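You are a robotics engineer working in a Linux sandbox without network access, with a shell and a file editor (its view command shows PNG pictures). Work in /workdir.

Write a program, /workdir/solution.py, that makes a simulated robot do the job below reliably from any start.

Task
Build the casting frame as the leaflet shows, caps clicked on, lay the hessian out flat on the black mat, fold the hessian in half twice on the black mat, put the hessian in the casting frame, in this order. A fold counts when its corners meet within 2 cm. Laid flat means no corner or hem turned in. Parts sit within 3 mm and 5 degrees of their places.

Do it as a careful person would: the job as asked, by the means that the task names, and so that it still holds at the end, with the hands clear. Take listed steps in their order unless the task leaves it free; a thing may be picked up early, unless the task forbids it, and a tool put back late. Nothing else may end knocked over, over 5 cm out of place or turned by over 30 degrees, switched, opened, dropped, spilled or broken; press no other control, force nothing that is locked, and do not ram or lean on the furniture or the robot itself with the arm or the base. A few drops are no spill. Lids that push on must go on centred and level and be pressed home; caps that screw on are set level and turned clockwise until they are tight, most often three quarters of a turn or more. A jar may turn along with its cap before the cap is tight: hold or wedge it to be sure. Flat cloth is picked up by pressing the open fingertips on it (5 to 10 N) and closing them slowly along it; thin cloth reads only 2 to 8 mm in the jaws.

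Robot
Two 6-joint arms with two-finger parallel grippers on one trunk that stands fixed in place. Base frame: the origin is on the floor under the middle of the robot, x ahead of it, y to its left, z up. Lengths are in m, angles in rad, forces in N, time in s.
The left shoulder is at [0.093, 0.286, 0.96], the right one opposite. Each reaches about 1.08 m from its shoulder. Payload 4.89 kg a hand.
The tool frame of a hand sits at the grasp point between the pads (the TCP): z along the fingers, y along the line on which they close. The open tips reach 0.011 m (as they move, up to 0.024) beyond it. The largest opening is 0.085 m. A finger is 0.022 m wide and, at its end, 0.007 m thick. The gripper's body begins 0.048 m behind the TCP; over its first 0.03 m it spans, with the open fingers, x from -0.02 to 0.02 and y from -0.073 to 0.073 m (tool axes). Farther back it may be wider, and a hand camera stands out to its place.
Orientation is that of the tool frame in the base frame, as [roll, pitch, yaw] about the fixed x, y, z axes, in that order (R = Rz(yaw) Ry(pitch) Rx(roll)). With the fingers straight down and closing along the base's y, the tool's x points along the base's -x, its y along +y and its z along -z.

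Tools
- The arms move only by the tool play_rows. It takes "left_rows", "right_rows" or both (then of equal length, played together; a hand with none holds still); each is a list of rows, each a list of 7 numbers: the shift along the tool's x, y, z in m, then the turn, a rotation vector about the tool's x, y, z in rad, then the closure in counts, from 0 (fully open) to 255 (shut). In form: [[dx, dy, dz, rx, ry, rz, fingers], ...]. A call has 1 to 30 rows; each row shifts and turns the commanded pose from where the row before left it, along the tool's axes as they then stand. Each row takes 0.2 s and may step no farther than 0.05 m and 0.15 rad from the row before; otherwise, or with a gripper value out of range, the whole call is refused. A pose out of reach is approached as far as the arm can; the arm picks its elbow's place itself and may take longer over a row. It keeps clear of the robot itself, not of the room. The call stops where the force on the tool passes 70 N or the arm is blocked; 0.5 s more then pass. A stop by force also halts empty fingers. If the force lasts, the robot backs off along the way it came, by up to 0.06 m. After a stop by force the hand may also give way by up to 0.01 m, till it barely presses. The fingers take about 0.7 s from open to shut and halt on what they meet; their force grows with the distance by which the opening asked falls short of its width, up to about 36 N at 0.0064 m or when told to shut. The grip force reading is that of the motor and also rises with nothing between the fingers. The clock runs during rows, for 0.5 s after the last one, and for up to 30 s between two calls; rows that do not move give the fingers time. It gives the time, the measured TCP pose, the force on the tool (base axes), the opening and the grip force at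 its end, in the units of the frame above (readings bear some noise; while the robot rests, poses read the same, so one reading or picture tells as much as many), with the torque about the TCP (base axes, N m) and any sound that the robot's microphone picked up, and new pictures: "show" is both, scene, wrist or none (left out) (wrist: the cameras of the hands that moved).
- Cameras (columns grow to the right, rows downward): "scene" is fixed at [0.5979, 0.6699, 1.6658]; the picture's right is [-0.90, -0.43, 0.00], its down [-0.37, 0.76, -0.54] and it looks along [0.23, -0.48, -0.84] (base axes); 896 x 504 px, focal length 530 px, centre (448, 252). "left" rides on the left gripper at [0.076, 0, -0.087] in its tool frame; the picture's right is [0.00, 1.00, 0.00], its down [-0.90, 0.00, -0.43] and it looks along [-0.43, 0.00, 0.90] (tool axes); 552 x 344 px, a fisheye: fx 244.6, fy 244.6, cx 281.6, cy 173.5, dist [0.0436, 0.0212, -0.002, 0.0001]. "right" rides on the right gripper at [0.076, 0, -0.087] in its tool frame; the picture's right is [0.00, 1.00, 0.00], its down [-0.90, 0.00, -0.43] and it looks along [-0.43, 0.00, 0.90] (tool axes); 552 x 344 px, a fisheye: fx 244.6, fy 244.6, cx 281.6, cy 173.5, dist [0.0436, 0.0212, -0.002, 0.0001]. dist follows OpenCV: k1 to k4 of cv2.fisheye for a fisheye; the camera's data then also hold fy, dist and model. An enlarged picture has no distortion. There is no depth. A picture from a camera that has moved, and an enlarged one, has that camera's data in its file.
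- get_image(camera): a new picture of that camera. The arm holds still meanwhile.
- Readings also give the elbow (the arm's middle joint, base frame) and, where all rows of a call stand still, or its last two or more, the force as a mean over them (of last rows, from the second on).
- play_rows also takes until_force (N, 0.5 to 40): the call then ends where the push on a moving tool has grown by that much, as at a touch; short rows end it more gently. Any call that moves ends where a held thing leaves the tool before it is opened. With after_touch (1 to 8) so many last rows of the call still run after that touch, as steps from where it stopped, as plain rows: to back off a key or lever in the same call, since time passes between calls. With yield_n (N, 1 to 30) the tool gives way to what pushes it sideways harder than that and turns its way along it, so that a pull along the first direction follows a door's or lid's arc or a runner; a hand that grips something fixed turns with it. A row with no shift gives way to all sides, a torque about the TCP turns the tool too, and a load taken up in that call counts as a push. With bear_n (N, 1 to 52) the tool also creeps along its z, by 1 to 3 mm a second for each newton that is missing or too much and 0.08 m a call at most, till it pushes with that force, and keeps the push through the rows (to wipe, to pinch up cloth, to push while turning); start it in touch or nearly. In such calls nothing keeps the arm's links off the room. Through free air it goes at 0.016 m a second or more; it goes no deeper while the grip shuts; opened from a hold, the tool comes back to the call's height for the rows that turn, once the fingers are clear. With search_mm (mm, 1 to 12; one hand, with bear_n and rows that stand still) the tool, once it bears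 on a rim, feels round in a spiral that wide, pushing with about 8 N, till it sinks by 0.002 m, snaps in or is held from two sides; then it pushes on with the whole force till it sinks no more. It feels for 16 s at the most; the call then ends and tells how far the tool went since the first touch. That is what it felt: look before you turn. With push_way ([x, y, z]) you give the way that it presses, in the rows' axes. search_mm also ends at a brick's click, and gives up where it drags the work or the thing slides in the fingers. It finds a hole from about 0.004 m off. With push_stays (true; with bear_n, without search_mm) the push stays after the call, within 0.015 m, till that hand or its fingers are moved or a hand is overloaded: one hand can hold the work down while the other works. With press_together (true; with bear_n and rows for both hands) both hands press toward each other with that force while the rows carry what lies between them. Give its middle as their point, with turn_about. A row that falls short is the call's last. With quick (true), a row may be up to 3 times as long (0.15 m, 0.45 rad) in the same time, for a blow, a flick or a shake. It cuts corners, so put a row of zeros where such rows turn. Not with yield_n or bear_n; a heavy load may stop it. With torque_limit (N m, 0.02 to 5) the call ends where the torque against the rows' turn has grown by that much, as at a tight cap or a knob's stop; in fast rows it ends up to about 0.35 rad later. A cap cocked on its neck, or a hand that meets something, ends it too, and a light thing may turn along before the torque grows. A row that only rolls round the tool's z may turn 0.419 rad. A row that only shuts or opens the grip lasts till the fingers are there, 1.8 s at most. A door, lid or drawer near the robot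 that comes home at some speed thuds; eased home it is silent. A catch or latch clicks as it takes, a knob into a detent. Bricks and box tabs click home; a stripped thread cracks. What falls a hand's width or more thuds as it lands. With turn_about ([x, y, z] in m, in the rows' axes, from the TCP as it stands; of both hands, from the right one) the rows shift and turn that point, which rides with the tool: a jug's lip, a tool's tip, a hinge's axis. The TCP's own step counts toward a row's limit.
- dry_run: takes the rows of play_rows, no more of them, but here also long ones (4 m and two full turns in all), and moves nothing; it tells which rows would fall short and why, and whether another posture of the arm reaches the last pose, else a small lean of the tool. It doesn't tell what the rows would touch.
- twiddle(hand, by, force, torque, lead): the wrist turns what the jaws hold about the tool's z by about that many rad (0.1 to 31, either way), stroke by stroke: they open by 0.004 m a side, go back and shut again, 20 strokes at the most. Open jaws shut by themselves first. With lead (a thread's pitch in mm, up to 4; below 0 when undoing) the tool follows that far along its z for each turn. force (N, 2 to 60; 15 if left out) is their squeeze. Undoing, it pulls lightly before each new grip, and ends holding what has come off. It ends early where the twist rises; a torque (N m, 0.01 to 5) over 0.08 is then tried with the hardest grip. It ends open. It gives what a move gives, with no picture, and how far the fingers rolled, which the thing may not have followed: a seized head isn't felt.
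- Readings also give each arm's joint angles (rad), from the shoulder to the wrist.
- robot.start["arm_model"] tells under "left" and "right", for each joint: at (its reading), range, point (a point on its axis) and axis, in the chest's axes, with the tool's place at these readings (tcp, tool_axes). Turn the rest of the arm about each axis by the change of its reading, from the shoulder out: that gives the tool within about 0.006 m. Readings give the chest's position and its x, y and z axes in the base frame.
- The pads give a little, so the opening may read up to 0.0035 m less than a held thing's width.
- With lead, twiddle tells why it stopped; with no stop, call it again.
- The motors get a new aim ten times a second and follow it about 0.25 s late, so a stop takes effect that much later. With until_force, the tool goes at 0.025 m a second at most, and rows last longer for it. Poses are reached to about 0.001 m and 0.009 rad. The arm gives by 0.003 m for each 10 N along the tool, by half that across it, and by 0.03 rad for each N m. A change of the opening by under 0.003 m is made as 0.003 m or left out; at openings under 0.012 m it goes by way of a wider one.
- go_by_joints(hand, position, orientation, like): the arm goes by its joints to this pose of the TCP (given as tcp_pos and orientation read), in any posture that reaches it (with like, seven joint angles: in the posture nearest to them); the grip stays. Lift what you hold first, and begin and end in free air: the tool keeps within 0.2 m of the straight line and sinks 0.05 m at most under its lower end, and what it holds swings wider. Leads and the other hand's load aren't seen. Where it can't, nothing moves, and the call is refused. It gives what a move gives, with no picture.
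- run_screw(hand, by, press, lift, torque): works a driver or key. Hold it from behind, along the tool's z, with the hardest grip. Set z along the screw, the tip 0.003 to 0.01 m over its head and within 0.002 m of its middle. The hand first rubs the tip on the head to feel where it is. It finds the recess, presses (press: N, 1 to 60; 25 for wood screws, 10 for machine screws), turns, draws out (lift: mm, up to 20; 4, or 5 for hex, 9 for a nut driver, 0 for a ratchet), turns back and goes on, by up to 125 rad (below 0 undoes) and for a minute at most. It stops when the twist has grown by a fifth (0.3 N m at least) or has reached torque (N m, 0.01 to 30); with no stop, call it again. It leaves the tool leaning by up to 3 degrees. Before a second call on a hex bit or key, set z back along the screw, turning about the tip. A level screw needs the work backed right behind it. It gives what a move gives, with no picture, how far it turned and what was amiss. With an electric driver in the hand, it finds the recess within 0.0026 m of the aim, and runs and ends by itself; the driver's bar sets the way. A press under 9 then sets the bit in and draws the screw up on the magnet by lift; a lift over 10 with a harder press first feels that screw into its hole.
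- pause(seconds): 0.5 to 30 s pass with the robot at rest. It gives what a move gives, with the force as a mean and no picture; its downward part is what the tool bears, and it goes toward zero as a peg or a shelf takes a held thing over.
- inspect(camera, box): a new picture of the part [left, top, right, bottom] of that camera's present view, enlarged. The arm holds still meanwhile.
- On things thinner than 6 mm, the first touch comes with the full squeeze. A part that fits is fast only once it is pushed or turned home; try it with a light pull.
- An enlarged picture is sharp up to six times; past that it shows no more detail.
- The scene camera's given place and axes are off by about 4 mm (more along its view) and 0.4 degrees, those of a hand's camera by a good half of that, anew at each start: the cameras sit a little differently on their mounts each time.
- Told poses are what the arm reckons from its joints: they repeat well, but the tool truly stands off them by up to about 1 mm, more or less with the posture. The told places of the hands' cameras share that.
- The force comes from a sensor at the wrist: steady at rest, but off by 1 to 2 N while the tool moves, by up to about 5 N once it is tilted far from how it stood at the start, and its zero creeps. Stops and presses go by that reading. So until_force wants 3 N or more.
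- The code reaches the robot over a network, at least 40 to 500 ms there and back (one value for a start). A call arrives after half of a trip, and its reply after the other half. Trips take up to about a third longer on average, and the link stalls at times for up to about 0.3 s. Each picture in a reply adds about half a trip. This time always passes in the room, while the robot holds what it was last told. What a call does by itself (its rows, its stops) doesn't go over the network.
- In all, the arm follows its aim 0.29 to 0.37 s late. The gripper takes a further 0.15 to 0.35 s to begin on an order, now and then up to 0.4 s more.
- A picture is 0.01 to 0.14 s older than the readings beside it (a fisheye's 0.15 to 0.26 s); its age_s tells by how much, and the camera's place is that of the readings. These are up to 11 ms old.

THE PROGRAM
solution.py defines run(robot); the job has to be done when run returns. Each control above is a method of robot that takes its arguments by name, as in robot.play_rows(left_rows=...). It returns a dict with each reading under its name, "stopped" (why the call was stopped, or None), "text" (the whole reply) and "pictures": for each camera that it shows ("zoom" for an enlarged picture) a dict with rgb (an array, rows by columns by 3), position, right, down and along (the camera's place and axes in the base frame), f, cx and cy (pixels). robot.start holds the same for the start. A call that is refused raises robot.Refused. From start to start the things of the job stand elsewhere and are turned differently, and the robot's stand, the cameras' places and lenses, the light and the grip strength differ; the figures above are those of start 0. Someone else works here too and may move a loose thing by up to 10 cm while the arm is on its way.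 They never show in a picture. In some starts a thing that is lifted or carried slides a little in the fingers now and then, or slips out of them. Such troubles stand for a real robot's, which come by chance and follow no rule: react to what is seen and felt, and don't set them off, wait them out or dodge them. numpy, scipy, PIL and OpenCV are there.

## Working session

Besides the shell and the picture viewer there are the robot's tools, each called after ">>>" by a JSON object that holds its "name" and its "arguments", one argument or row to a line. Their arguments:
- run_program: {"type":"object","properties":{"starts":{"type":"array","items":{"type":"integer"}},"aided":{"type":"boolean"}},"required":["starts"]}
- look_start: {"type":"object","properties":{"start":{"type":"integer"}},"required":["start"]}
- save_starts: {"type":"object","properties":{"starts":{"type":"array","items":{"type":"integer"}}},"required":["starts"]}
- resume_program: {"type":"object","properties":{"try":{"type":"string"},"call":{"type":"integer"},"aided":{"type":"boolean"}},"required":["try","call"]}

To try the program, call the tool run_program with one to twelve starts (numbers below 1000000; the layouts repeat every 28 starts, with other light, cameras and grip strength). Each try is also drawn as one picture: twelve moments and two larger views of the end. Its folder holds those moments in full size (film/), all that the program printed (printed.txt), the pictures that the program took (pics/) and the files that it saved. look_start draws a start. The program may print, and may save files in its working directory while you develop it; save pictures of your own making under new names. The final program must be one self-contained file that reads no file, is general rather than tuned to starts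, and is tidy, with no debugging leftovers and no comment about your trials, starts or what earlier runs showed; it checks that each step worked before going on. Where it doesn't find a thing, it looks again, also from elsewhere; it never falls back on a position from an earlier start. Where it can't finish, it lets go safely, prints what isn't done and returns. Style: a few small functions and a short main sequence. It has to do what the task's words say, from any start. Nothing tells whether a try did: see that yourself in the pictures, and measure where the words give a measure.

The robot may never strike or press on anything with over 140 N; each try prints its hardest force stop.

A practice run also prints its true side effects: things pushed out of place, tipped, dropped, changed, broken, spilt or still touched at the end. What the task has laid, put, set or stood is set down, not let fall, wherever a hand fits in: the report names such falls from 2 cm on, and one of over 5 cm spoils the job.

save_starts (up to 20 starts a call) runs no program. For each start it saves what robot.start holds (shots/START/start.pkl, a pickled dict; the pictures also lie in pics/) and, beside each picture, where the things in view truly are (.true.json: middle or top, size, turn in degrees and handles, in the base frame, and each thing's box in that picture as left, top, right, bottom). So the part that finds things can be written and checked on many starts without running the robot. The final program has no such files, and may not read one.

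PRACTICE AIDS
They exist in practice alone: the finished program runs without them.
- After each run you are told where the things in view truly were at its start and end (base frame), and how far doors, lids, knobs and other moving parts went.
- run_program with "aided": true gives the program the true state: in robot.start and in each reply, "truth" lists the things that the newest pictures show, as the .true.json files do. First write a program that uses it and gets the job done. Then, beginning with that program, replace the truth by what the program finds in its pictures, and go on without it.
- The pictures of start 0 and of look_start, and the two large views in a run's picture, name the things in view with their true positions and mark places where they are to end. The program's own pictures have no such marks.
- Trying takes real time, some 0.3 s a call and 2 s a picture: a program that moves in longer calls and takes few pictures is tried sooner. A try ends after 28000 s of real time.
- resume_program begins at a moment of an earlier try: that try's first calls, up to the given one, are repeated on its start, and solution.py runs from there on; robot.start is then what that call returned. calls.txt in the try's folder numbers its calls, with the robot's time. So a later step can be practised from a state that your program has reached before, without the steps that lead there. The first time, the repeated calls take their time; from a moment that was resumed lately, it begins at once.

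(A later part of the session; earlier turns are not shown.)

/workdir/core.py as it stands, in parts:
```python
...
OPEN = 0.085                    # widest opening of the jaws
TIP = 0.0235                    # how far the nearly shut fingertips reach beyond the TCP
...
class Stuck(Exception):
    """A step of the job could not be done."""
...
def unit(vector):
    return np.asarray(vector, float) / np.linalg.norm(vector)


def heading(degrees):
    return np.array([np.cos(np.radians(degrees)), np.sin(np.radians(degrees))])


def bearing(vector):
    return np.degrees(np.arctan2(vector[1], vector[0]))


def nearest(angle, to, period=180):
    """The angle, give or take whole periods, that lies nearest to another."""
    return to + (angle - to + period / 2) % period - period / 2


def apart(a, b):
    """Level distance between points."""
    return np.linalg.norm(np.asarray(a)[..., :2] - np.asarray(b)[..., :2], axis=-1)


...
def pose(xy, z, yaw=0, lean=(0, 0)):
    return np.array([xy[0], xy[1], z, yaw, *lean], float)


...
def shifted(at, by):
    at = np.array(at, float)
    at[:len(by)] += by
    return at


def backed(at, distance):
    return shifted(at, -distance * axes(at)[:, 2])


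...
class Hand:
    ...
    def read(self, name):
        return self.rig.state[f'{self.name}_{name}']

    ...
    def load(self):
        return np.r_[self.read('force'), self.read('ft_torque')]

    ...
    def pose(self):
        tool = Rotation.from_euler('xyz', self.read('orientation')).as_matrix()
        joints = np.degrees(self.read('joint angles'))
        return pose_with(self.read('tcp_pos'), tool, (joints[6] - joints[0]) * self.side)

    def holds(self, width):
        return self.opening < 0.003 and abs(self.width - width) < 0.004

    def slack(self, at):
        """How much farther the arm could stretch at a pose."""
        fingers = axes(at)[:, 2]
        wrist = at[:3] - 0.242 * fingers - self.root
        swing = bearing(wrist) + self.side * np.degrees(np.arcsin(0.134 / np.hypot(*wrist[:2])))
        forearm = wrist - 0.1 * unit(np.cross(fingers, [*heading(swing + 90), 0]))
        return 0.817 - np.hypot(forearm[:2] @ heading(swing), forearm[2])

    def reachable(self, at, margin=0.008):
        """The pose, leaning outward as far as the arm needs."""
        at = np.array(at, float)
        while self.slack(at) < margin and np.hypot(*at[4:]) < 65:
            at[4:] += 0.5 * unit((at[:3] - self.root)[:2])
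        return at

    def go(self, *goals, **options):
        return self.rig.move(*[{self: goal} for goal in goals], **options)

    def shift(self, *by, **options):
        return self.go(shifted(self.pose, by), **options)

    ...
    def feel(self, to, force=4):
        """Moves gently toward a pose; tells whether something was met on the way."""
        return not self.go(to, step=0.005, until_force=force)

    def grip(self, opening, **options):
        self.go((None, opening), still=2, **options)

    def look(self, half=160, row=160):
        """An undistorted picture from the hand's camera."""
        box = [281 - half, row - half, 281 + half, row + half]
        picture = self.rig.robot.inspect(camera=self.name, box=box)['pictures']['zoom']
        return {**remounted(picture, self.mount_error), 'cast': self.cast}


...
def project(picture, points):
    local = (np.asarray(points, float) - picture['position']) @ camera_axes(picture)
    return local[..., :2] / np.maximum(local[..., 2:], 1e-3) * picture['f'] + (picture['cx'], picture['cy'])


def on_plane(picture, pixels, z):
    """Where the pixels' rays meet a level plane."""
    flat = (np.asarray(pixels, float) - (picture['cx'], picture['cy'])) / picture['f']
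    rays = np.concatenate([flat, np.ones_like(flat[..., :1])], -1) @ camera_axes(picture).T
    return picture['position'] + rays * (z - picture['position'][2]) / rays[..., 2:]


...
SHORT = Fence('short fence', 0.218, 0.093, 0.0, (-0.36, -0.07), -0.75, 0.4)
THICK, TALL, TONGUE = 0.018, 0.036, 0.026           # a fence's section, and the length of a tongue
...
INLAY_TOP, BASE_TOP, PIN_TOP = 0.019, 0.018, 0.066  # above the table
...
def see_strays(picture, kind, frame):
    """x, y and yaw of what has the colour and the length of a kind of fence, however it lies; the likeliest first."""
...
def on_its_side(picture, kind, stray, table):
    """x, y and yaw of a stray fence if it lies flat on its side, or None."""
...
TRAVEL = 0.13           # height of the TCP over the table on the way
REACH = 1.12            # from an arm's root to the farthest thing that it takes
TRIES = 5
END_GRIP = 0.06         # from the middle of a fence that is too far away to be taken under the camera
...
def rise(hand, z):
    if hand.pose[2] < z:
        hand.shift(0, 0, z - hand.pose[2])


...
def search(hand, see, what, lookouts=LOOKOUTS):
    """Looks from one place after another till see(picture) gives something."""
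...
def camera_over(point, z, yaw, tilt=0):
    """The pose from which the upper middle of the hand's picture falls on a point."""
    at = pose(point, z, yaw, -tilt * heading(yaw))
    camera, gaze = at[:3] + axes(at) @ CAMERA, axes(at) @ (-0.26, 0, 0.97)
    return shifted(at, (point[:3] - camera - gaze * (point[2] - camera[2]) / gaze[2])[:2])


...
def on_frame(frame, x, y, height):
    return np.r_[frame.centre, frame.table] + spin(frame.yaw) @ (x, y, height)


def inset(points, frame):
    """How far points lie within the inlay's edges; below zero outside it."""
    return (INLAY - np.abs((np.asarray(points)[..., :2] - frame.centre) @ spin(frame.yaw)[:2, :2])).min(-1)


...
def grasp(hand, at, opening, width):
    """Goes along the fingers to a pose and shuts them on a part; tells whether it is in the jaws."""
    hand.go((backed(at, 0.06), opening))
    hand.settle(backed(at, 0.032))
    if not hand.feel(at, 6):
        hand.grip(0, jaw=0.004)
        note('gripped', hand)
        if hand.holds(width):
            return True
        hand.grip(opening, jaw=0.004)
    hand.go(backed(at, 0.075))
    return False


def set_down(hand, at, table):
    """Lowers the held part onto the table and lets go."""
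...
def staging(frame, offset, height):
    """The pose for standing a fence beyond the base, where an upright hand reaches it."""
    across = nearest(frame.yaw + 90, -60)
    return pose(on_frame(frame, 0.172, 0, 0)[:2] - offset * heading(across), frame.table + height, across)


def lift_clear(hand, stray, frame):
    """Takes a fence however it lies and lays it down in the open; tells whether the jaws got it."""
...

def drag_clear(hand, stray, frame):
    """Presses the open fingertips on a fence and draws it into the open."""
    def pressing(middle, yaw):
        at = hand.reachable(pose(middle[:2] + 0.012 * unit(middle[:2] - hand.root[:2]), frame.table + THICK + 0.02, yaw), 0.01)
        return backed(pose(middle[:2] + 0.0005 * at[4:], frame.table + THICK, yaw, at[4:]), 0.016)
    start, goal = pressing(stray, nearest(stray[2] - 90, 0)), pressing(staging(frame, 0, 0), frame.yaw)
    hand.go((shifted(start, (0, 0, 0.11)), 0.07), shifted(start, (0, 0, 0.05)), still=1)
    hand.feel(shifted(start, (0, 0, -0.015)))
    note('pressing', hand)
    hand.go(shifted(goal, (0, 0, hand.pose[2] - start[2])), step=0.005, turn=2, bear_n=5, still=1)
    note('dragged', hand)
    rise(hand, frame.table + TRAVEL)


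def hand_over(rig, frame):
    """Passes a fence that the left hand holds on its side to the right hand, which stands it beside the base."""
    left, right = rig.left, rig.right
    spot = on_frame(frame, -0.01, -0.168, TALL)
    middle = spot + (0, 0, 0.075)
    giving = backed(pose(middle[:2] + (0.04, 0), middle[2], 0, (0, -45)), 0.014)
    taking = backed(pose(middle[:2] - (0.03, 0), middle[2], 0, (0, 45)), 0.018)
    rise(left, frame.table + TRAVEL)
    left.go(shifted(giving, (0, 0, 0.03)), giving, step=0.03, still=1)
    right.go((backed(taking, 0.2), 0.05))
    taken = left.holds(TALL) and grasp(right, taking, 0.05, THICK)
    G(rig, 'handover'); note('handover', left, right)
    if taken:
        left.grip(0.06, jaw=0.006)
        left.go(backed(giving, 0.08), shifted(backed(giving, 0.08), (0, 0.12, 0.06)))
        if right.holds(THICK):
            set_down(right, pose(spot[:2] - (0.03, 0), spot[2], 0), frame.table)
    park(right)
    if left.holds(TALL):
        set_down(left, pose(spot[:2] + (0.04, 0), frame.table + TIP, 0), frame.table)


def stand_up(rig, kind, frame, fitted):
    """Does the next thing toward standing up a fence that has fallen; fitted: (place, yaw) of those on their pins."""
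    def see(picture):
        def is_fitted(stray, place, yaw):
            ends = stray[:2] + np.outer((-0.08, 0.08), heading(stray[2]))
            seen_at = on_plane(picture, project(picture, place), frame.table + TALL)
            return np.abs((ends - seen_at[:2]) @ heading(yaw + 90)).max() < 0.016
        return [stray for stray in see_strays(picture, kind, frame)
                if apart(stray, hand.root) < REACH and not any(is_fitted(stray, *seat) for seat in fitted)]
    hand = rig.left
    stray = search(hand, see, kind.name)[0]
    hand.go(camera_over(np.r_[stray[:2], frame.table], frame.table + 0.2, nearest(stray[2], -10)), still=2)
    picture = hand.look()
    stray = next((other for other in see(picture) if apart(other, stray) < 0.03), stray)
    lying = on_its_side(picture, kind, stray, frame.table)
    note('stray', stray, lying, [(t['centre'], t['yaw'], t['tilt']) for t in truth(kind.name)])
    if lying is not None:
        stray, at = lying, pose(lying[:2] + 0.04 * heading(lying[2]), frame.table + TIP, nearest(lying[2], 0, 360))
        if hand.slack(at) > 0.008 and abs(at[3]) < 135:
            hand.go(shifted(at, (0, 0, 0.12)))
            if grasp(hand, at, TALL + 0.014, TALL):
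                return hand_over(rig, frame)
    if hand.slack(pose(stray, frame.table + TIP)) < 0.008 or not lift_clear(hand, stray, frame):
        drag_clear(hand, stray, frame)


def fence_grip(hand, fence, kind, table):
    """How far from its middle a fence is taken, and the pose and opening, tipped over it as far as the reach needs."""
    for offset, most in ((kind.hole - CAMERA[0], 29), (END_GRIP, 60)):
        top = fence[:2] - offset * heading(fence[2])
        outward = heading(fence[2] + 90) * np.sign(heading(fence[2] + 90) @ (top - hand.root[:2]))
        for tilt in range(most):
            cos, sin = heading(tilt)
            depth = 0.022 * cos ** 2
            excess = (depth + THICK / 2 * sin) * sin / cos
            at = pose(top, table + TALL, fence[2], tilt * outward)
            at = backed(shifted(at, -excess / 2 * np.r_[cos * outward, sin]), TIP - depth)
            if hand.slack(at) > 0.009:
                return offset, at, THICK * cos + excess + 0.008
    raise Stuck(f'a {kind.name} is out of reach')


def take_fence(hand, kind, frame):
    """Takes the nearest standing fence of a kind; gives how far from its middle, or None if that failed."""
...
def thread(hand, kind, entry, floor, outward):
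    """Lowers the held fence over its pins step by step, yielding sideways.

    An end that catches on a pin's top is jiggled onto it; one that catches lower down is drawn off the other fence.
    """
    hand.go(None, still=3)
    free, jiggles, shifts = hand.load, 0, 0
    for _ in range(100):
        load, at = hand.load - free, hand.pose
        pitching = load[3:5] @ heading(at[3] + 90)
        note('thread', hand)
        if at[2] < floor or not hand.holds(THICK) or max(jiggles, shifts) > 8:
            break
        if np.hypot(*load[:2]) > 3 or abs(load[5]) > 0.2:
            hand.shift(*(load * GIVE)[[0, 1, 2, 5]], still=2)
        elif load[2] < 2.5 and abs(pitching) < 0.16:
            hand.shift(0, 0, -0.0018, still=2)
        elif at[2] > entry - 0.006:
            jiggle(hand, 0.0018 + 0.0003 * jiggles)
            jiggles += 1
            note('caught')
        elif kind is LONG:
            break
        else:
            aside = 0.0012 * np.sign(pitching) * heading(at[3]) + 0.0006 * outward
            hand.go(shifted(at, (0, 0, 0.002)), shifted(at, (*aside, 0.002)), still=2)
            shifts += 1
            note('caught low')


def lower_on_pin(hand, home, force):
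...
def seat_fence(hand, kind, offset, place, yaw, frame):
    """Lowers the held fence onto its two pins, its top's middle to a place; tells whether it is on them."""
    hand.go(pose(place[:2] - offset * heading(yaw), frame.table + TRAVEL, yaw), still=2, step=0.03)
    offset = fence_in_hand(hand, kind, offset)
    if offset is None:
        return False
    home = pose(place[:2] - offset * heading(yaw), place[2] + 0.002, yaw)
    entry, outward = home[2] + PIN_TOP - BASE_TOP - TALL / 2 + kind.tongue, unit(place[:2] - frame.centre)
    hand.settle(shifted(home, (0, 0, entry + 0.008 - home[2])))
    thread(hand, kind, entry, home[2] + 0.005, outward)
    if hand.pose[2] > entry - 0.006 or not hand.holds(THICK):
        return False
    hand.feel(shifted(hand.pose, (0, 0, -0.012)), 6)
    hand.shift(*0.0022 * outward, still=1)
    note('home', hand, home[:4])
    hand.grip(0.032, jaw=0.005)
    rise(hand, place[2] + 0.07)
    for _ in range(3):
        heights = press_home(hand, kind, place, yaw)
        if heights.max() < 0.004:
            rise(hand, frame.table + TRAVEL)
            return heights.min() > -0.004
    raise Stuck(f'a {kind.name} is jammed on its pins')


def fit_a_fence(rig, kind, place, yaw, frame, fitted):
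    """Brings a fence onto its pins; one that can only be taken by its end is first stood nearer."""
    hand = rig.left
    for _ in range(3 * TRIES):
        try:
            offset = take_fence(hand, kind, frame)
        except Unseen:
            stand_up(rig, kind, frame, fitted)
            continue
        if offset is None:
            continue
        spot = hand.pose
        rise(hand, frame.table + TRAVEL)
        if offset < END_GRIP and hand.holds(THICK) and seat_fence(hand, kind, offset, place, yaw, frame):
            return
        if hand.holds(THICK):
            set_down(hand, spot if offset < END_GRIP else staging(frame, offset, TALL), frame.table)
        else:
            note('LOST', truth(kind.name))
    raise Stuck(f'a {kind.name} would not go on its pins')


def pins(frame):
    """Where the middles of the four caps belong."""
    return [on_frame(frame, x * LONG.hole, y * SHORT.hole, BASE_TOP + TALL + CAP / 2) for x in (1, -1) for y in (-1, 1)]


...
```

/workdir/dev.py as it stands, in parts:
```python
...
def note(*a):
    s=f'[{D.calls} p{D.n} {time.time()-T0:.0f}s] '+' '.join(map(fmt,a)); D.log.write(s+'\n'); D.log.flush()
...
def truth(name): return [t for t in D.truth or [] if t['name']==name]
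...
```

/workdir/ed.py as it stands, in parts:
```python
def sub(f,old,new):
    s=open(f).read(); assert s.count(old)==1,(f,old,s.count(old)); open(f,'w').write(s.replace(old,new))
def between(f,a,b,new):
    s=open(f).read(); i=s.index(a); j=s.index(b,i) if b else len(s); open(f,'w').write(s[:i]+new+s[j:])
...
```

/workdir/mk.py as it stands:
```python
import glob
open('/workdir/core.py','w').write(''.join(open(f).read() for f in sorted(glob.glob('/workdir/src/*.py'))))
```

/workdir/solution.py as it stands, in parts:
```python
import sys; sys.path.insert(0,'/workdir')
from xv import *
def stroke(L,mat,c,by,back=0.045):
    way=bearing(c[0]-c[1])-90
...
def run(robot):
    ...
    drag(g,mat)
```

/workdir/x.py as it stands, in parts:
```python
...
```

```bash
cd /workdir && cat t_top.py sm.py | head -70; cat t_lay2.py; ls runs/126_start144 runs/126_start144/film | head -30
```

```text
import sys,glob,re,pickle,cv2,numpy as np
sys.path.insert(0,'/workdir'); from core import *
ims=[]
for d in sorted(glob.glob('runs/1[12][0-9]_*')):
    try: L=[l for l in open(d+'/log.txt') if 'GAPS frame' in l]
    except: continue
    if not L: continue
    n=int(re.search(r' p(\d+) ',L[-1])[1]); p=pickle.load(open(f'{d}/p{n:03d}.pkl','rb'))
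    if p['cam']!='left': continue
    p=remounted(p,p['err']); c=np.array([t for t in p['truth'] if t['name']=='hessian'][0]['own_corners'])
    g=plane_grid((0.755,0.33),0.085,0.772,0.0006)
    im=np.nan_to_num(sample(p,p['rgb'].astype(np.float32),g)); im=np.uint8(np.clip(im*170/np.percentile(im[...,0],80),0,255))[...,::-1].copy()
    for i,col in ((1,(255,0,0)),(2,(0,0,255))):
        q=on_plane(p,project(p,c[i]),0.772); ij=((q-g[0,0])/0.0006)[:2]; cv2.circle(im,(int(ij[1]),int(ij[0])),2,col,-1)
    cv2.putText(im,d[5:].replace('start',''),(4,275),0,0.5,(0,255,255),1); ims.append(im)
print(len(ims)); ims=ims[-30:]
while len(ims)%6: ims.append(ims[0]*0)
cv2.imwrite('v/a.jpg',np.vstack([np.hstack(ims[i:i+6]) for i in range(0,len(ims),6)]),[1,90])
import sys,pickle,cv2,numpy as np,glob
# sm.py cols width run:pic ...
cols,w=int(sys.argv[1]),int(sys.argv[2]); ims=[]
for a in sys.argv[3:]:
    r,n=a.split(':'); d=glob.glob(f'runs/{r}*')[0] if '_' not in r else glob.glob('runs/'+r.replace('_','_start'))[0]
    p=pickle.load(open(f'{d}/p{int(n):03d}.pkl','rb')); im=p['rgb'][...,::-1]; im=cv2.resize(im,(w,w)) if im.shape[0]==im.shape[1] else cv2.resize(im,(w,int(w*im.shape[0]/im.shape[1])))
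    im=np.pad(im,((0,w-im.shape[0]),(0,0),(0,0))).copy(); cv2.putText(im,a,(4,14),0,0.5,(0,255,255),1); ims.append(im)
while len(ims)%cols: ims.append(ims[0]*0)
cv2.imwrite('v/a.jpg',np.vstack([np.hstack(ims[i:i+cols]) for i in range(0,len(ims),cols)]),[1,88])
import sys,glob,re,ast,numpy as np,itertools
# corners 2 and 3 (the upper half) against the lower half's mean, in mm
for d in sorted(glob.glob(f'runs/{sys.argv[1]}_*'),key=lambda d:int(d.split('start')[1])):
    out=[]
    for l in open(d+'/log.txt'):
        m=re.search(r'GAPS (\w+).* c (\[\[.*\]\])',l)
        if 'SLIPPED' in l: break
        if ' pinch L' in l and out: out.append('w'+l.split('w=')[1].strip()[3:])
        if not m or not re.search(sys.argv[2],m[1]): continue
        c=np.array(ast.literal_eval(m[2])); r=np.round(c-c[:2].mean(0)).astype(int)
        out.append(m[1][:4]+(f' {(c[1]-c[0])[:2].tolist()}{(c[2]-c[3])[:2].tolist()}' if m[1]=='fold1' else f' {r[3][:2].tolist()}{r[2][:2].tolist()}').replace(', ',','))
    print(d.split('start')[1],' '.join(out))
runs/126_start144:
calls.txt
film
film.png
log.txt
p001.pkl
p002.pkl
p003.pkl
p004.pkl
p005.pkl
p006.pkl
p007.pkl
p008.pkl
p009.pkl
p010.pkl
p011.pkl
p012.pkl
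p013.pkl
p014.pkl
p015.pkl
p016.pkl
p017.pkl
p018.pkl
p019.pkl
p020.pkl
p021.pkl
p022.pkl
p023.pkl
p024.pkl
p025.pkl
```

```bash
cd /workdir && cat > /tmp/t.py <<'E'
import sys; sys.path.insert(0,'/workdir')
from core import *
class R: state={'left_gripper_force':0,'left_grip_width':0.08,'right_gripper_force':0,'right_grip_width':0.08}
L=Hand(R,'left')
for x in (1.02,1.045,1.06,1.07):
  for off in (0,0.045,0.07):
    m=np.array((x,0.035+off))
    at=L.reachable(pose(m+0.012*unit(m-L.root[:2]),0.74+THICK+0.02,0),0.01)
    # direct
    for lean in range(0,66):
        a=backed(pose(m-0.008*unit(m-L.root[:2]),0.74+THICK,0,lean*unit(m-L.root[:2])),TIP)
        if L.slack(a)>0.008: break
    print(x,off,np.hypot(*at[4:]).round(),lean)
E
python3 /tmp/t.py; python3 - <<'E'
import glob,json,pickle
import numpy as np
P=[]
for d in glob.glob('/workdir/runs/1[0-2]*_start*/p001.pkl'):
    p=pickle.load(open(d,'rb'))
    for t in p['truth'] or []:
        if t['name']=='short fence' and t['centre'][0]>1.0: P.append((round(t['centre'][0],3),round(t['centre'][1],3),t['yaw']))
print(sorted(set(P))[-14:])
E
```

```text
1.02 0 39.0 27
1.02 0.045 33.0 22
1.02 0.07 29.0 20
1.045 0 65.0 34
1.045 0.045 44.0 29
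1.045 0.07 40.0 27
1.06 0 65.0 40
1.06 0.045 65.0 34
1.06 0.07 50.0 31
1.07 0 65.0 45
1.07 0.045 65.0 38
1.07 0.07 65.0 35
[(1.025, 0.028, -92.0), (1.029, 0.067, -91.0), (1.03, 0.02, -90.0), (1.03, 0.029, -91.0), (1.03, 0.056, -93.0), (1.031, 0.048, -90.0), (1.032, 0.027, -90.0), (1.033, 0.025, -94.0), (1.04, 0.059, -89.0), (1.041, 0.014, -89.0), (1.043, 0.05, -97.0), (1.044, 0.019, -88.0), (1.046, 0.035, -92.0), (1.049, 0.033, -98.0)]
```

```bash
cd /workdir && cat ed.py && cat > /tmp/e.py <<'E'
from ed import *
sub(C,'''        hand.grip(0, jaw=0.004)
        note('gripped', hand)
        if hand.holds(width):
''','''        hand.grip(0, jaw=0.004)
        note('gripped', hand)
        if 0.002 < hand.width - width < 0.012:
            hand.shift(0, 0, 0.008, step=0.003, still=3)
            note('raised', hand)
        if hand.holds(width):
''')
between(C,'def drag_clear','def hand_over','''def drag_clear(hand, stray, frame):
    """Presses the open fingertips on a fence and draws it into the open."""
    def pressing(middle, yaw):
        leans = np.outer(range(46), unit(middle[:2] - hand.root[:2]))
        for at in (backed(pose(middle[:2] + 0.0003 * lean, frame.table + THICK, yaw, lean), 0.016) for lean in leans):
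            if hand.slack(at) > 0.009:
                return at
        raise Stuck('a fence has fallen out of reach')
    nearer = heading(nearest(stray[2], bearing(hand.root[:2] - stray[:2])))
    start = pressing(stray[:2] + 0.025 * nearer, nearest(stray[2] - 90, 0))
    goal = pressing(on_frame(frame, 0.172, 0.025, 0), frame.yaw)
    hand.go((shifted(start, (0, 0, 0.11)), 0.07), shifted(start, (0, 0, 0.05)), still=1)
    hand.feel(shifted(start, (0, 0, -0.015)))
    note('pressing', hand)
    hand.go(shifted(goal, (0, 0, hand.pose[2] - start[2])), step=0.005, turn=2, bear_n=5, still=1)
    note('dragged', hand)
    rise(hand, frame.table + TRAVEL)


''')
between(C,'def stand_up','def fence_grip','''def unfitted(picture, kind, frame, fitted):
    """The fences of a kind in view, however they lie, but for those on their pins; fitted: (place, yaw) of these."""
    def is_fitted(stray, place, yaw):
        ends = stray[:2] + np.outer((-0.08, 0.08), heading(stray[2]))
        seen_at = on_plane(picture, project(picture, place), frame.table + TALL)
        return np.abs((ends - seen_at[:2]) @ heading(yaw + 90)).max() < 0.016
    return [stray for stray in see_strays(picture, kind, frame) if not any(is_fitted(stray, *seat) for seat in fitted)]


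def lies_on_base(hand, kind, frame, fitted):
    """A fence of a kind that lies on the base or against it, or None."""
    hand.go((camera_over(on_frame(frame, 0, 0, 0), frame.table + 0.3, 0), OPEN), still=2)
    for stray in unfitted(hand.look(172, 172), kind, frame, fitted):
        if inset(stray[:2] + np.outer(np.linspace(-0.5, 0.5, 9), kind.length * heading(stray[2])), frame).max() > -0.045:
            return stray
    return None


def stand_up(rig, kind, frame, fitted, stray=None):
    """Does the next thing toward standing up a fence that has fallen."""
    def see(picture):
        return [stray for stray in unfitted(picture, kind, frame, fitted) if apart(stray, hand.root) < REACH]
    hand = rig.left
    stray = search(hand, see, kind.name)[0] if stray is None else stray
    hand.go(camera_over(np.r_[stray[:2], frame.table], frame.table + 0.2, nearest(stray[2], -10)), still=2)
    picture = hand.look()
    stray = next((other for other in see(picture) if apart(other, stray) < 0.03), stray)
    lying = on_its_side(picture, kind, stray, frame.table)
    note('stray', stray, lying, [(t['centre'], t['yaw'], t['tilt']) for t in truth(kind.name)])
    if lying is not None:
        stray, at = lying, pose(lying[:2] + 0.04 * heading(lying[2]), frame.table + TIP, nearest(lying[2], 0, 360))
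        if hand.slack(at) > 0.008 and abs(at[3]) < 135:
            hand.go(shifted(at, (0, 0, 0.12)))
            if grasp(hand, at, TALL + 0.014, TALL):
                return hand_over(rig, frame)
    if hand.slack(pose(stray, frame.table + TIP)) < 0.008 or not lift_clear(hand, stray, frame):
        drag_clear(hand, stray, frame)


''')
sub(C,'''    if hand.pose[2] > entry - 0.006 or not hand.holds(THICK):
        return False
''','''    if hand.pose[2] > home[2] + 0.009 or not hand.holds(THICK):
        return False
''')
between(C,'def fit_a_fence','def pins','''def make_room(hand, frame, place):
    """Draws the two long fences apart, and away from a short fence's place, as far as their pins let them."""
    for side in (1, -1):
        at = pose(on_frame(frame, 0, side * SHORT.hole, 0), frame.table + BASE_TOP + TALL + 0.002, frame.yaw)
        hand.go(shifted(at, (0, 0, 0.09)))
        if grasp(hand, at, THICK + 0.01, THICK):
            hand.go(shifted(at, 0.0025 * (unit(at[:2] - frame.centre) - unit(place[:2] - frame.centre))), still=2)
            note('room', hand)
            hand.grip(0.03, jaw=0.005)
        rise(hand, frame.table + TRAVEL)


def fit_a_fence(rig, kind, place, yaw, frame, fitted):
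    """Brings a fence onto its pins; one that can only be taken by its end is first stood nearer."""
    hand, lost = rig.left, False
    for _ in range(3 * TRIES):
        stray = lies_on_base(hand, kind, frame, fitted) if lost else None
        if stray is not None:
            stand_up(rig, kind, frame, fitted, stray)
            continue
        try:
            offset, lost = take_fence(hand, kind, frame), False
        except Unseen:
            stand_up(rig, kind, frame, fitted)
            continue
        if offset is None:
            continue
        spot = hand.pose
        rise(hand, frame.table + TRAVEL)
        if offset < END_GRIP and hand.holds(THICK) and seat_fence(hand, kind, offset, place, yaw, frame):
            return
        if hand.holds(THICK):
            set_down(hand, spot if offset < END_GRIP else staging(frame, offset, TALL), frame.table)
            if kind is SHORT and offset < END_GRIP:
                make_room(hand, frame, place)
        else:
            note('LOST', truth(kind.name))
        lost = True
    raise Stuck(f'a {kind.name} would not go on its pins')


''')
E
python3 /tmp/e.py 2>&1 || (cp /tmp/e.py e_tmp.py && python3 e_tmp.py); python3 mk.py; grep -n "thread" runs/126_start134/log.txt | tail -32 | cut -c1-150 | awk 'NR%3==0'; grep -h " home L" runs/12[346]_*/log.txt | awk -F'[][]' '{split($4,a," "); split($12,b," "); printf "%d ", (a[3]-b[3])*1000+0.5}'
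```

```text
def sub(f,old,new):
    s=open(f).read(); assert s.count(old)==1,(f,old,s.count(old)); open(f,'w').write(s.replace(old,new))
def between(f,a,b,new):
    s=open(f).read(); i=s.index(a); j=s.index(b,i) if b else len(s); open(f,'w').write(s[:i]+new+s[j:])
A,B,C,D,E,M=('src/'+n+'.py' for n in('a_base','b_see','c_frame','d_see_cloth','e_cloth','f_main'))
141:[230 p20 254s] thread L[0.8789 0.3223 0.8138][-89.9   0.    0.3] F[-2.6, 2.1, 2.1] T[0.23, 0.05, -0.04] w=0.0182
145:[233 p20 257s] thread L[0.8787 0.3222 0.814 ][-90.1   0.    0.2] F[-1.1, 4.7, -1.4] T[0.13, 0.08, -0.11] w=0.0182
148:[236 p20 260s] thread L[0.8783 0.3223 0.8144][-89.9   0.1   0.1] F[-0.8, 3.2, 1.6] T[0.1, 0.11, -0.03] w=0.0182
152:[239 p20 263s] thread L[0.8785 0.3223 0.8146][-90.    0.1   0.1] F[-0.3, 2.7, -1.6] T[0.06, 0.11, -0.04] w=0.0182
155:[242 p20 267s] thread L[0.8785 0.3223 0.8144][-89.9   0.    0.1] F[-1.8, 2.9, 1.4] T[0.06, 0.12, -0.03] w=0.0182
159:[245 p20 270s] thread L[0.8785 0.3223 0.8148][-89.9   0.    0.1] F[-0.7, 2.5, -2.0] T[0.08, 0.12, -0.03] w=0.0182
162:[248 p20 273s] thread L[0.8786 0.3223 0.8144][-89.9   0.    0.1] F[-2.5, 2.5, 3.4] T[0.09, 0.15, -0.04] w=0.0182
166:[251 p20 276s] thread L[0.8785 0.3223 0.8143][-89.9   0.1   0.1] F[-0.9, 2.5, -0.2] T[0.08, 0.09, -0.05] w=0.0182
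169:[254 p20 279s] thread L[0.8785 0.3223 0.8142][-89.9   0.1   0.2] F[-2.2, 2.4, 3.5] T[0.14, 0.13, -0.02] w=0.0182
173:[257 p20 283s] thread L[0.8781 0.3223 0.8142][-89.9  -0.    0.2] F[-0.7, 2.5, 0.1] T[0.16, 0.07, -0.03] w=0.0182
0 0 2 0 14 29 0 0 0 0 0 0 0 0 0 23 0 12 0 0 0 0 0 14 0 0 3 0 30 0 2 0 0 10 1 -2 0 0 0 0 0 -1 1 0 19 0 0 0 0 0 1 0 0 0 2 0 0 0 0 0 24 0 0 0 0 1 0 0 0 16 1 17 0 0 3 0 0 0 1 0 0 0 0 0 20 0 1 0 0 0 0 1 0 0 0 1 0 0 0 2 0 0 0 2 0 -1 27 0 
```

```bash
cd /workdir && cat > t_home.py <<'E'
import glob,re,sys
for d in sorted(glob.glob(f'runs/{sys.argv[1]}_*')):
    L=open(d+'/log.txt').read().split('\n')
    for i,l in enumerate(L):
        if '] home L' in l:
            a=re.findall(r'\[([-\d. ]+)\]',l); z=float(a[0].split()[2]); h=float(a[-1].split()[2]); yaw=float(a[1].split()[0])
            if z-h>0.006:
                nxt=[re.search(r'home \[([^\]]*)\]',m)[1] for m in L[i:i+40] if 'pressed home' in m][:2]
                j=i
                while 'in hand' not in L[j]: j-=1
                print(d[5:],'LONG' if abs(yaw)<30 else 'SHORT',round((z-h)*1000),'low',sum('caught low' in m for m in L[j:i]),'n',sum('thread' in m for m in L[j:i]),re.search(r'\[\(.*',L[j])[0][:70],nxt,'jig',sum('jiggled' in m for m in L[i:i+14]))
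E
python3 t_home.py '12[0-6]'
```

```text
123_start121 LONG 14 low 0 n 20 [([0.772, 0.214, 0.851], 0), ([0.993, 0.302, 0.758], 0)] ['0.2366 0.1366', '0.1366 0.1366'] jig 0
123_start121 LONG 29 low 0 n 14 [([0.77, 0.212, 0.776], 0), ([0.772, 0.399, 0.851], 1)] ['0.1366 0.1366'] jig 0
123_start123 SHORT 23 low 0 n 22 [([0.661, 0.306, 0.776], 0), ([0.878, 0.304, 0.848], 1)] ['-0.4747 -0.5747'] jig 1
123_start124 LONG 12 low 0 n 23 [([0.771, 0.211, 0.776], 0), ([0.771, 0.397, 0.848], 1)] ['0.0464 0.3464', '0.1464 0.5464'] jig 0
123_start125 SHORT 14 low 9 n 70 [([0.661, 0.305, 0.776], 0), ([0.877, 0.304, 0.846], 1)] ['40.1552  0.0552', ' 39.0552 -12.5448'] jig 5
123_start127 LONG 30 low 0 n 12 [([0.769, 0.213, 0.851], 0), ([1.007, 0.314, 0.758], 0)] ['0.63 0.53'] jig 0
124_start121 LONG 10 low 0 n 22 [([0.771, 0.211, 0.776], 0), ([0.771, 0.4, 0.85], 0)] ['-0.3091 -0.3091', '-0.1091 -0.4091'] jig 0
124_start128 LONG 19 low 0 n 20 [([0.771, 0.213, 0.85], 0), ([1.004, 0.333, 0.758], 0)] ['-1.2941 -1.0941'] jig 0
124_start132 LONG 24 low 0 n 14 [([0.769, 0.212, 0.849], 0), ([1.016, 0.297, 0.758], 0)] ['1.0183 1.1183'] jig 0
126_start134 LONG 16 low 0 n 18 [([0.771, 0.211, 0.776], 0), ([0.77, 0.398, 0.846], 4)] [' 2.6535 -1.0465'] jig 2
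126_start134 SHORT 17 low 9 n 58 [([0.661, 0.304, 0.776], 0), ([0.879, 0.305, 0.85], 1)] [' 3.6535 16.0535', ' 3.6535 15.8535'] jig 6
126_start138 LONG 20 low 0 n 24 [([0.757, 0.174, 0.764], 98), ([0.768, 0.21, 0.85], 1)] ['12.8319 20.4319', '12.6319 20.4319'] jig 6
126_start144 LONG 27 low 0 n 18 [([0.771, 0.211, 0.776], 0), ([0.771, 0.398, 0.85], 0)] ['0.127 0.027', '-0.073 -0.073'] jig 0
```

```bash
cd /workdir && cat > e_tmp.py <<'E'
from ed import *
sub(C,'''    thread(hand, kind, entry, home[2] + 0.005, outward)
    if hand.pose[2] > home[2] + 0.009 or not hand.holds(THICK):
''','''    if not thread(hand, kind, entry, home[2] + 0.005, outward):
''')
sub(C,'''            note('caught low')
''','''            note('caught low')
    return hand.holds(THICK) and hand.pose[2] < entry - 0.006 and shifts <= 8
''')
sub(C,'''    """Lowers the held fence over its pins step by step, yielding sideways.
''','''    """Lowers the held fence over its pins step by step, yielding sideways; tells whether it can be let go.
''')
sub(C,'''        if heights.max() < 0.004:
            rise(hand, frame.table + TRAVEL)
            return heights.min() > -0.004
    raise Stuck(f'a {kind.name} is jammed on its pins')
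''','''        if heights.max() < 0.002:
            break
    rise(hand, frame.table + TRAVEL)
    return np.abs(heights).max() < 0.004
''')
between(C,'def lies_on_base','def stand_up','')
between(C,'def fit_a_fence','def pins','''def clear_base(rig, kind, frame, fitted):
    """Takes away a fence that lies on the base or against it."""
    for _ in range(TRIES):
        rig.left.go((camera_over(on_frame(frame, 0, 0, 0), frame.table + 0.3, 0), OPEN), still=2)
        strays = [stray for stray in unfitted(rig.left.look(172, 172), kind, frame, fitted)
                  if inset(stray[:2] + np.outer(np.linspace(-0.5, 0.5, 9), kind.length * heading(stray[2])), frame).max() > -0.045]
        note('on base', strays)
        if not strays:
            return
        stand_up(rig, kind, frame, fitted, strays[0])
    raise Stuck(f'a {kind.name} lies in the way')


def fit_a_fence(rig, kind, place, yaw, frame, fitted):
    """Brings a fence onto its pins; one that can only be taken by its end is first stood nearer."""
    hand = rig.left
    for _ in range(3 * TRIES):
        try:
            offset = take_fence(hand, kind, frame)
        except Unseen:
            stand_up(rig, kind, frame, fitted)
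            continue
        if offset is None:
            continue
        spot, by_end = hand.pose, offset == END_GRIP
        rise(hand, frame.table + TRAVEL)
        if not by_end and hand.holds(THICK) and seat_fence(hand, kind, offset, place, yaw, frame):
            return
        if hand.holds(THICK):
            set_down(hand, staging(frame, offset, TALL) if by_end else spot, frame.table)
        else:
            note('LOST', truth(kind.name))
            clear_base(rig, kind, frame, fitted)
        if kind is SHORT and not by_end:
            make_room(hand, frame, place)
    raise Stuck(f'a {kind.name} would not go on its pins')


''')
E
python3 e_tmp.py; python3 mk.py; cat drv_frame.py; cp drv_frame.py solution.py
```

```text
import sys; sys.path.insert(0,'/workdir')
from x import *
def run(robot):
    g=rig_for(robot); L,R=g.left,g.right
    park(R); F=find_frame(L)
    pickle.dump((tuple(F),(0.625,-0.015,0.742,0.591),L.mount_error),open('state.pk','wb'))
    try:
        build_frame(g,F,0.591); note('DONE')
    except (Slipped,Stuck) as e:
        import traceback; note('FAIL',repr(e),traceback.format_exc()[-300:])
```

>>> {"name": "run_program", "arguments": {
  "starts": [134,138,144,125],
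  "aided": true
}}

```text
start 134: the program ran to its end; ended at 493 s after 285 calls; force stops 0; side effects: none; picture: runs/132_start134/film.png
truly, at the start (base frame, m): long fence middle [0.945, 0.285, 0.759], turned -90.0 degrees; short fence middle [0.98, 0.02, 0.758], turned -90.0 degrees; long fence middle [0.994, 0.323, 0.758], turned -95.0 degrees; short fence middle [1.017, 0.07, 0.758], turned -91.0 degrees; pin cap middle [0.737, 0.504, 0.749], turned -19.0 degrees; pin cap middle [0.796, 0.505, 0.749], turned -7.0 degrees; pin cap middle [0.924, 0.448, 0.749], turned 22.0 degrees; pin cap middle [0.876, 0.487, 0.749], turned 9.0 degrees; hessian middle [0.782, -0.016, 0.759], its own corners [[0.764, 0.093, 0.743], [0.796, -0.004, 0.743], [0.867, -0.114, 0.743], [0.679, -0.031, 0.743]], 35% lying open; black mat top [0.785, -0.015, 0.742], turned -90.0 degrees; casting frame top [0.77, 0.305, 0.761], turned -90.0 degrees; red peg middle [0.79, -0.26, 0.748], turned -95.0 degrees
truly, at the end (base frame, m): long fence middle [0.77, 0.212, 0.776], turned 0.0 degrees; short fence middle [0.661, 0.305, 0.776], turned -90.0 degrees; long fence middle [0.77, 0.398, 0.776], turned 0.0 degrees; short fence middle [0.878, 0.306, 0.776], turned -90.0 degrees; pin cap middle [0.878, 0.212, 0.803], turned -23.0 degrees; pin cap middle [0.878, 0.398, 0.803], turned -8.0 degrees; pin cap middle [0.662, 0.398, 0.803], turned 23.0 degrees; pin cap middle [0.662, 0.212, 0.803], turned 15.0 degrees; hessian middle [0.782, -0.016, 0.759], its own corners [[0.764, 0.093, 0.743], [0.796, -0.004, 0.743], [0.867, -0.114, 0.743], [0.679, -0.031, 0.743]], 35% lying open; black mat top [0.785, -0.015, 0.742], turned -90.0 degrees; casting frame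 top [0.77, 0.305, 0.761], turned -90.0 degrees; red peg middle [0.79, -0.26, 0.748], turned -95.0 degrees; yellow peg middle [0.85, -0.26, 0.748], turned -86.0 degrees; grey t-shirt middle [0.894, -0.53, 0.742], its own corners (two of the hem, then the upper outer ends) [[0.634, -0.712, 0.742], [0.634, -0.348, 0.743], [1.021, -0.255, 0.743], [1.021, -0.805, 0.743]], the middle of its top edge [1.118, -0.53, 0.742], 100% lying open; casting frame leaflet middle [1.171, 0.286, 0.873], turned -85.0 degrees

start 138: the program ran to its end; ended at 537 s after 344 calls; force stops 0; side effects: none; picture: runs/132_start138/film.png
truly, at the start (base frame, m): long fence middle [0.948, 0.29, 0.758], turned -86.0 degrees; short fence middle [0.983, 0.006, 0.758], turned -88.0 degrees; long fence middle [1.002, 0.281, 0.758], turned -93.0 degrees; short fence middle [1.03, 0.029, 0.758], turned -91.0 degrees; pin cap middle [0.705, 0.476, 0.749], turned 30.0 degrees; pin cap middle [0.643, 0.479, 0.749], turned 7.0 degrees; pin cap middle [0.82, 0.478, 0.749], turned 6.0 degrees; pin cap middle [0.952, 0.444, 0.749], turned 4.0 degrees; hessian middle [0.782, -0.016, 0.759], its own corners [[0.764, 0.093, 0.743], [0.796, -0.004, 0.743], [0.867, -0.114, 0.743], [0.679, -0.031, 0.743]], 35% lying open; black mat top [0.785, -0.015, 0.742], turned -90.0 degrees; casting frame top [0.77, 0.305, 0.761], turned -90.0 degrees; red peg middle [0.79, -0.26, 0.748], turned -95.0 degrees
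truly, at the end (base frame, m): long fence middle [0.77, 0.211, 0.776], turned 0.0 degrees; short fence middle [0.661, 0.306, 0.776], turned -90.0 degrees; long fence middle [0.77, 0.399, 0.776], turned 0.0 degrees; short fence middle [0.879, 0.305, 0.776], turned -90.0 degrees; pin cap middle [0.878, 0.398, 0.803], turned 29.0 degrees; pin cap middle [0.878, 0.212, 0.803], turned 9.0 degrees; pin cap middle [0.662, 0.212, 0.803], turned 8.0 degrees; pin cap middle [0.662, 0.398, 0.803], turned 5.0 degrees; hessian middle [0.782, -0.016, 0.759], its own corners [[0.764, 0.093, 0.743], [0.796, -0.004, 0.743], [0.867, -0.114, 0.743], [0.679, -0.031, 0.743]], 35% lying open; black mat top [0.785, -0.015, 0.742], turned -90.0 degrees; casting frame top [0.77, 0.305, 0.761], turned -90.0 degrees; red peg middle [0.79, -0.26, 0.748], turned -95.0 degrees; yellow peg middle [0.85, -0.26, 0.748], turned -86.0 degrees; grey t-shirt middle [0.894, -0.53, 0.742], its own corners (two of the hem, then the upper outer ends) [[0.634, -0.712, 0.742], [0.634, -0.348, 0.743], [1.021, -0.255, 0.743], [1.021, -0.805, 0.743]], the middle of its top edge [1.118, -0.53, 0.742], 100% lying open; casting frame leaflet middle [1.178, 0.204, 0.873], turned -85.0 degrees

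start 144: the program ran to its end; ended at 545 s after 314 calls; force stops 0; side effects: none; picture: runs/132_start144/film.png
truly, at the start (base frame, m): long fence middle [0.937, 0.266, 0.759], turned -89.0 degrees; short fence middle [0.994, 0.053, 0.758], turned -89.0 degrees; long fence middle [1.011, 0.34, 0.758], turned -80.0 degrees; short fence middle [1.046, 0.035, 0.758], turned -92.0 degrees; pin cap middle [0.717, 0.454, 0.749], turned 26.0 degrees; pin cap middle [0.734, 0.499, 0.749], turned -10.0 degrees; pin cap middle [0.688, 0.491, 0.749], turned -3.0 degrees; pin cap middle [0.872, 0.452, 0.749], turned 25.0 degrees; hessian middle [0.782, -0.016, 0.759], its own corners [[0.764, 0.093, 0.743], [0.796, -0.004, 0.743], [0.867, -0.114, 0.743], [0.679, -0.031, 0.743]], 35% lying open; black mat top [0.785, -0.015, 0.742], turned -90.0 degrees; casting frame top [0.77, 0.305, 0.761], turned -90.0 degrees; red peg middle [0.79, -0.26, 0.748], turned -95.0 degrees
truly, at the end (base frame, m): long fence middle [0.77, 0.212, 0.776], turned 0.0 degrees; short fence middle [0.661, 0.305, 0.776], turned -90.0 degrees; long fence middle [0.77, 0.398, 0.776], turned 0.0 degrees; short fence middle [0.879, 0.305, 0.776], turned -90.0 degrees; pin cap middle [0.878, 0.398, 0.803], turned 25.0 degrees; pin cap middle [0.662, 0.212, 0.803], turned -14.0 degrees; pin cap middle [0.878, 0.212, 0.803], turned -3.0 degrees; pin cap middle [0.662, 0.398, 0.803], turned 25.0 degrees; hessian middle [0.782, -0.016, 0.759], its own corners [[0.764, 0.093, 0.743], [0.796, -0.004, 0.743], [0.867, -0.114, 0.743], [0.679, -0.031, 0.743]], 35% lying open; black mat top [0.785, -0.015, 0.742], turned -90.0 degrees; casting frame top [0.77, 0.305, 0.761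], turned -90.0 degrees; red peg middle [0.79, -0.26, 0.748], turned -95.0 degrees; yellow peg middle [0.85, -0.26, 0.748], turned -86.0 degrees; grey t-shirt middle [0.894, -0.53, 0.742], its own corners (two of the hem, then the upper outer ends) [[0.634, -0.712, 0.742], [0.634, -0.348, 0.743], [1.021, -0.255, 0.743], [1.021, -0.805, 0.743]], the middle of its top edge [1.118, -0.53, 0.742], 100% lying open; casting frame leaflet middle [1.172, 0.227, 0.873], turned -90.0 degrees

start 125: the program ran to its end; ended at 725 s after 431 calls; force stops 0; side effects: none; picture: runs/132_start125/film.png
truly, at the start (base frame, m): long fence middle [0.953, 0.307, 0.758], turned -92.0 degrees; short fence middle [0.992, 0.048, 0.758], turned -92.0 degrees; long fence middle [1.035, 0.297, 0.758], turned -90.0 degrees; short fence middle [1.031, 0.048, 0.758], turned -90.0 degrees; pin cap middle [0.64, 0.452, 0.749], turned 11.0 degrees; pin cap middle [0.809, 0.508, 0.749], turned 4.0 degrees; pin cap middle [0.789, 0.464, 0.749], turned -32.0 degrees; pin cap middle [0.95, 0.473, 0.749], turned -7.0 degrees; hessian middle [0.782, -0.016, 0.759], its own corners [[0.764, 0.093, 0.743], [0.796, -0.004, 0.743], [0.867, -0.114, 0.743], [0.679, -0.031, 0.743]], 35% lying open; black mat top [0.785, -0.015, 0.742], turned -90.0 degrees; casting frame top [0.77, 0.305, 0.761], turned -90.0 degrees; red peg middle [0.79, -0.26, 0.748], turned -95.0 degrees
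truly, at the end (base frame, m): long fence middle [0.771, 0.211, 0.776], turned 0.0 degrees; short fence middle [0.661, 0.306, 0.776], turned -90.0 degrees; long fence middle [0.77, 0.399, 0.776], turned 0.0 degrees; short fence middle [0.879, 0.306, 0.776], turned -90.0 degrees; pin cap middle [0.878, 0.212, 0.803], turned 12.0 degrees; pin cap middle [0.662, 0.212, 0.803], turned 5.0 degrees; pin cap middle [0.878, 0.398, 0.803], turned -31.0 degrees; pin cap middle [0.662, 0.398, 0.803], turned -7.0 degrees; hessian middle [0.782, -0.016, 0.759], its own corners [[0.764, 0.093, 0.743], [0.796, -0.004, 0.743], [0.867, -0.114, 0.743], [0.679, -0.031, 0.743]], 35% lying open; black mat top [0.785, -0.015, 0.742], turned -90.0 degrees; casting frame top [0.77, 0.305, 0.761], turned -90.0 degrees; red peg middle [0.79, -0.26, 0.748], turned -95.0 degrees; yellow peg middle [0.85, -0.26, 0.748], turned -86.0 degrees; grey t-shirt middle [0.894, -0.53, 0.742], its own corners (two of the hem, then the upper outer ends) [[0.634, -0.712, 0.742], [0.634, -0.348, 0.743], [1.021, -0.255, 0.743], [1.021, -0.805, 0.743]], the middle of its top edge [1.118, -0.53, 0.742], 100% lying open; casting frame leaflet middle [1.167, 0.254, 0.873], turned -87.0 degrees
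```

```bash
cd /workdir; for d in runs/132_*; do echo $d; grep -h 'raised\|room\|on base\|LOST\|stray \[\|DONE\|FAIL\|caught low\|forearm' $d/log.txt | cut -c1-170 | uniq -f3 | head -14; done; python3 t_lay2.py 126 'fold2|pinched|dragged|released|even|gripped|frame'
```

```text
runs/132_start125
[86 p16 96s] stray [  1.0343   0.2977 -90.0046] None [([0.771, 0.211, 0.776], 0.0, 0), ([1.035, 0.297, 0.758], -90.0, 0)]
[104 p23 125s] stray [  1.0139   0.2978 -90.0628] [  1.0151   0.2961 -90.087 ] [([0.771, 0.211, 0.776], 0.0, 0), ([1.016, 0.297, 0.749], -90.0, 90)]
[122 p30 158s] stray [  0.9541   0.3053 -79.0378] [  0.9546   0.3044 -78.9873] [([0.771, 0.211, 0.776], 0.0, 0), ([0.956, 0.306, 0.749], -79.0, 90)]
[310 p42 376s] caught low
[431 p52 520s] DONE
runs/132_start134
[134 p15 178s] caught low
[285 p27 348s] DONE
runs/132_start138
[85 p11 90s] LOST [{'name': 'long fence', 'centre': [0.771, 0.211, 0.776], 'size': [0.248, 0.018, 0.036], 'yaw': 0.0, 'tilt': 0, 'foot_top_z': [0.758, 0.794]}, {'name': '
[87 p12 93s] on base []
[208 p20 226s] raised L[1.0225 0.0881 0.7865][-91.5  30.2  -0.6] F[0.6, 0.5, -0.7] T[0.01, 0.06, -0.08] w=0.018
[344 p32 382s] DONE
runs/132_start144
[143 p15 170s] caught low
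[174 p17 208s] raised L[1.0366 0.0965 0.7885][-91.8  33.8  -1.2] F[-0.1, 0.8, -2.1] T[-0.04, -0.11, -0.03] w=0.0179
[214 p20 255s] caught low
[314 p31 376s] DONE
133 even [-2,8][-10,12] even [0,8][-10,12] even [0,8][-6,10] fold [0,8][-6,10] w109 pinc [2,8][-10,12] drag [-12,-2][-20,-24] rele [-15,-2][-22,-24] even [-15,-2][-22,-24] grip [-2,-6][-18,-26] fram [1,-1][-11,-22]
134 
135 even [-5,8][-10,9] even [-2,8][-4,9] fold [-2,8][-4,9] w053 pinc [4,9][2,10] drag [-6,1][-7,-2] rele [-7,0][-7,-2] even [-7,0][-7,-2] grip [-5,2][-5,-2] fram [4,2][4,-2]
136 even [-1,6][-9,6] even [1,6][-4,5] even [2,6][-1,5] fold [2,6][-1,4] w047 pinc [8,6][4,4] drag [-3,2][-2,-2] rele [-3,3][-3,-2] even [-3,3][-3,-2] grip [-3,4][-3,-2] fram [-4,15][0,10]
137 even [-2,4][-8,8] fold [-2,4][-8,8] w132 pinc [-2,4][-8,8] drag [-8,-16][-11,-18] rele [-10,-16][-14,-19] even [-10,-16][-14,-19] grip [-5,-14][-8,-18] fram [1,-16][0,-20]
138 
139 even [-4,6][-8,4] even [-2,6][-4,3] fold [-2,6][-4,3] w043 pinc [-1,6][-17,16] drag [-9,-2][-28,-30] rele [-10,-1][-28,-28] even [-10,-1][-28,-28]
140 even [-7,11][-11,11] even [-3,10][-7,10] even [-1,10][-5,10] fold [-1,10][-5,10] w045 pinc [3,11][-1,11] drag [-8,0][-10,-4] rele [-9,-1][-10,-5] even [-9,-1][-10,-5] grip [-8,-2][-8,-8] fram [0,1][0,-4]
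141 
142 even [-4,6][-9,8] even [-2,8][-5,8] even [0,8][-3,8] fold [0,6][-3,6] w047 pinc [5,8][3,8] drag [-6,0][-6,-3] rele [-6,0][-6,-3] even [-6,0][-6,-3] grip [-4,0][-6,-4] fram [4,2][4,-2]
143 even [-4,6][-10,6] even [-4,6][-6,6] even [0,6][-4,6] fold [0,6][-4,4] w048 pinc [6,7][4,6] drag [-5,0][-6,-4] rele [-6,0][-6,-4] even [-6,0][-6,-4] grip [-6,1][-6,-3] fram [0,0][2,-4]
144 
```

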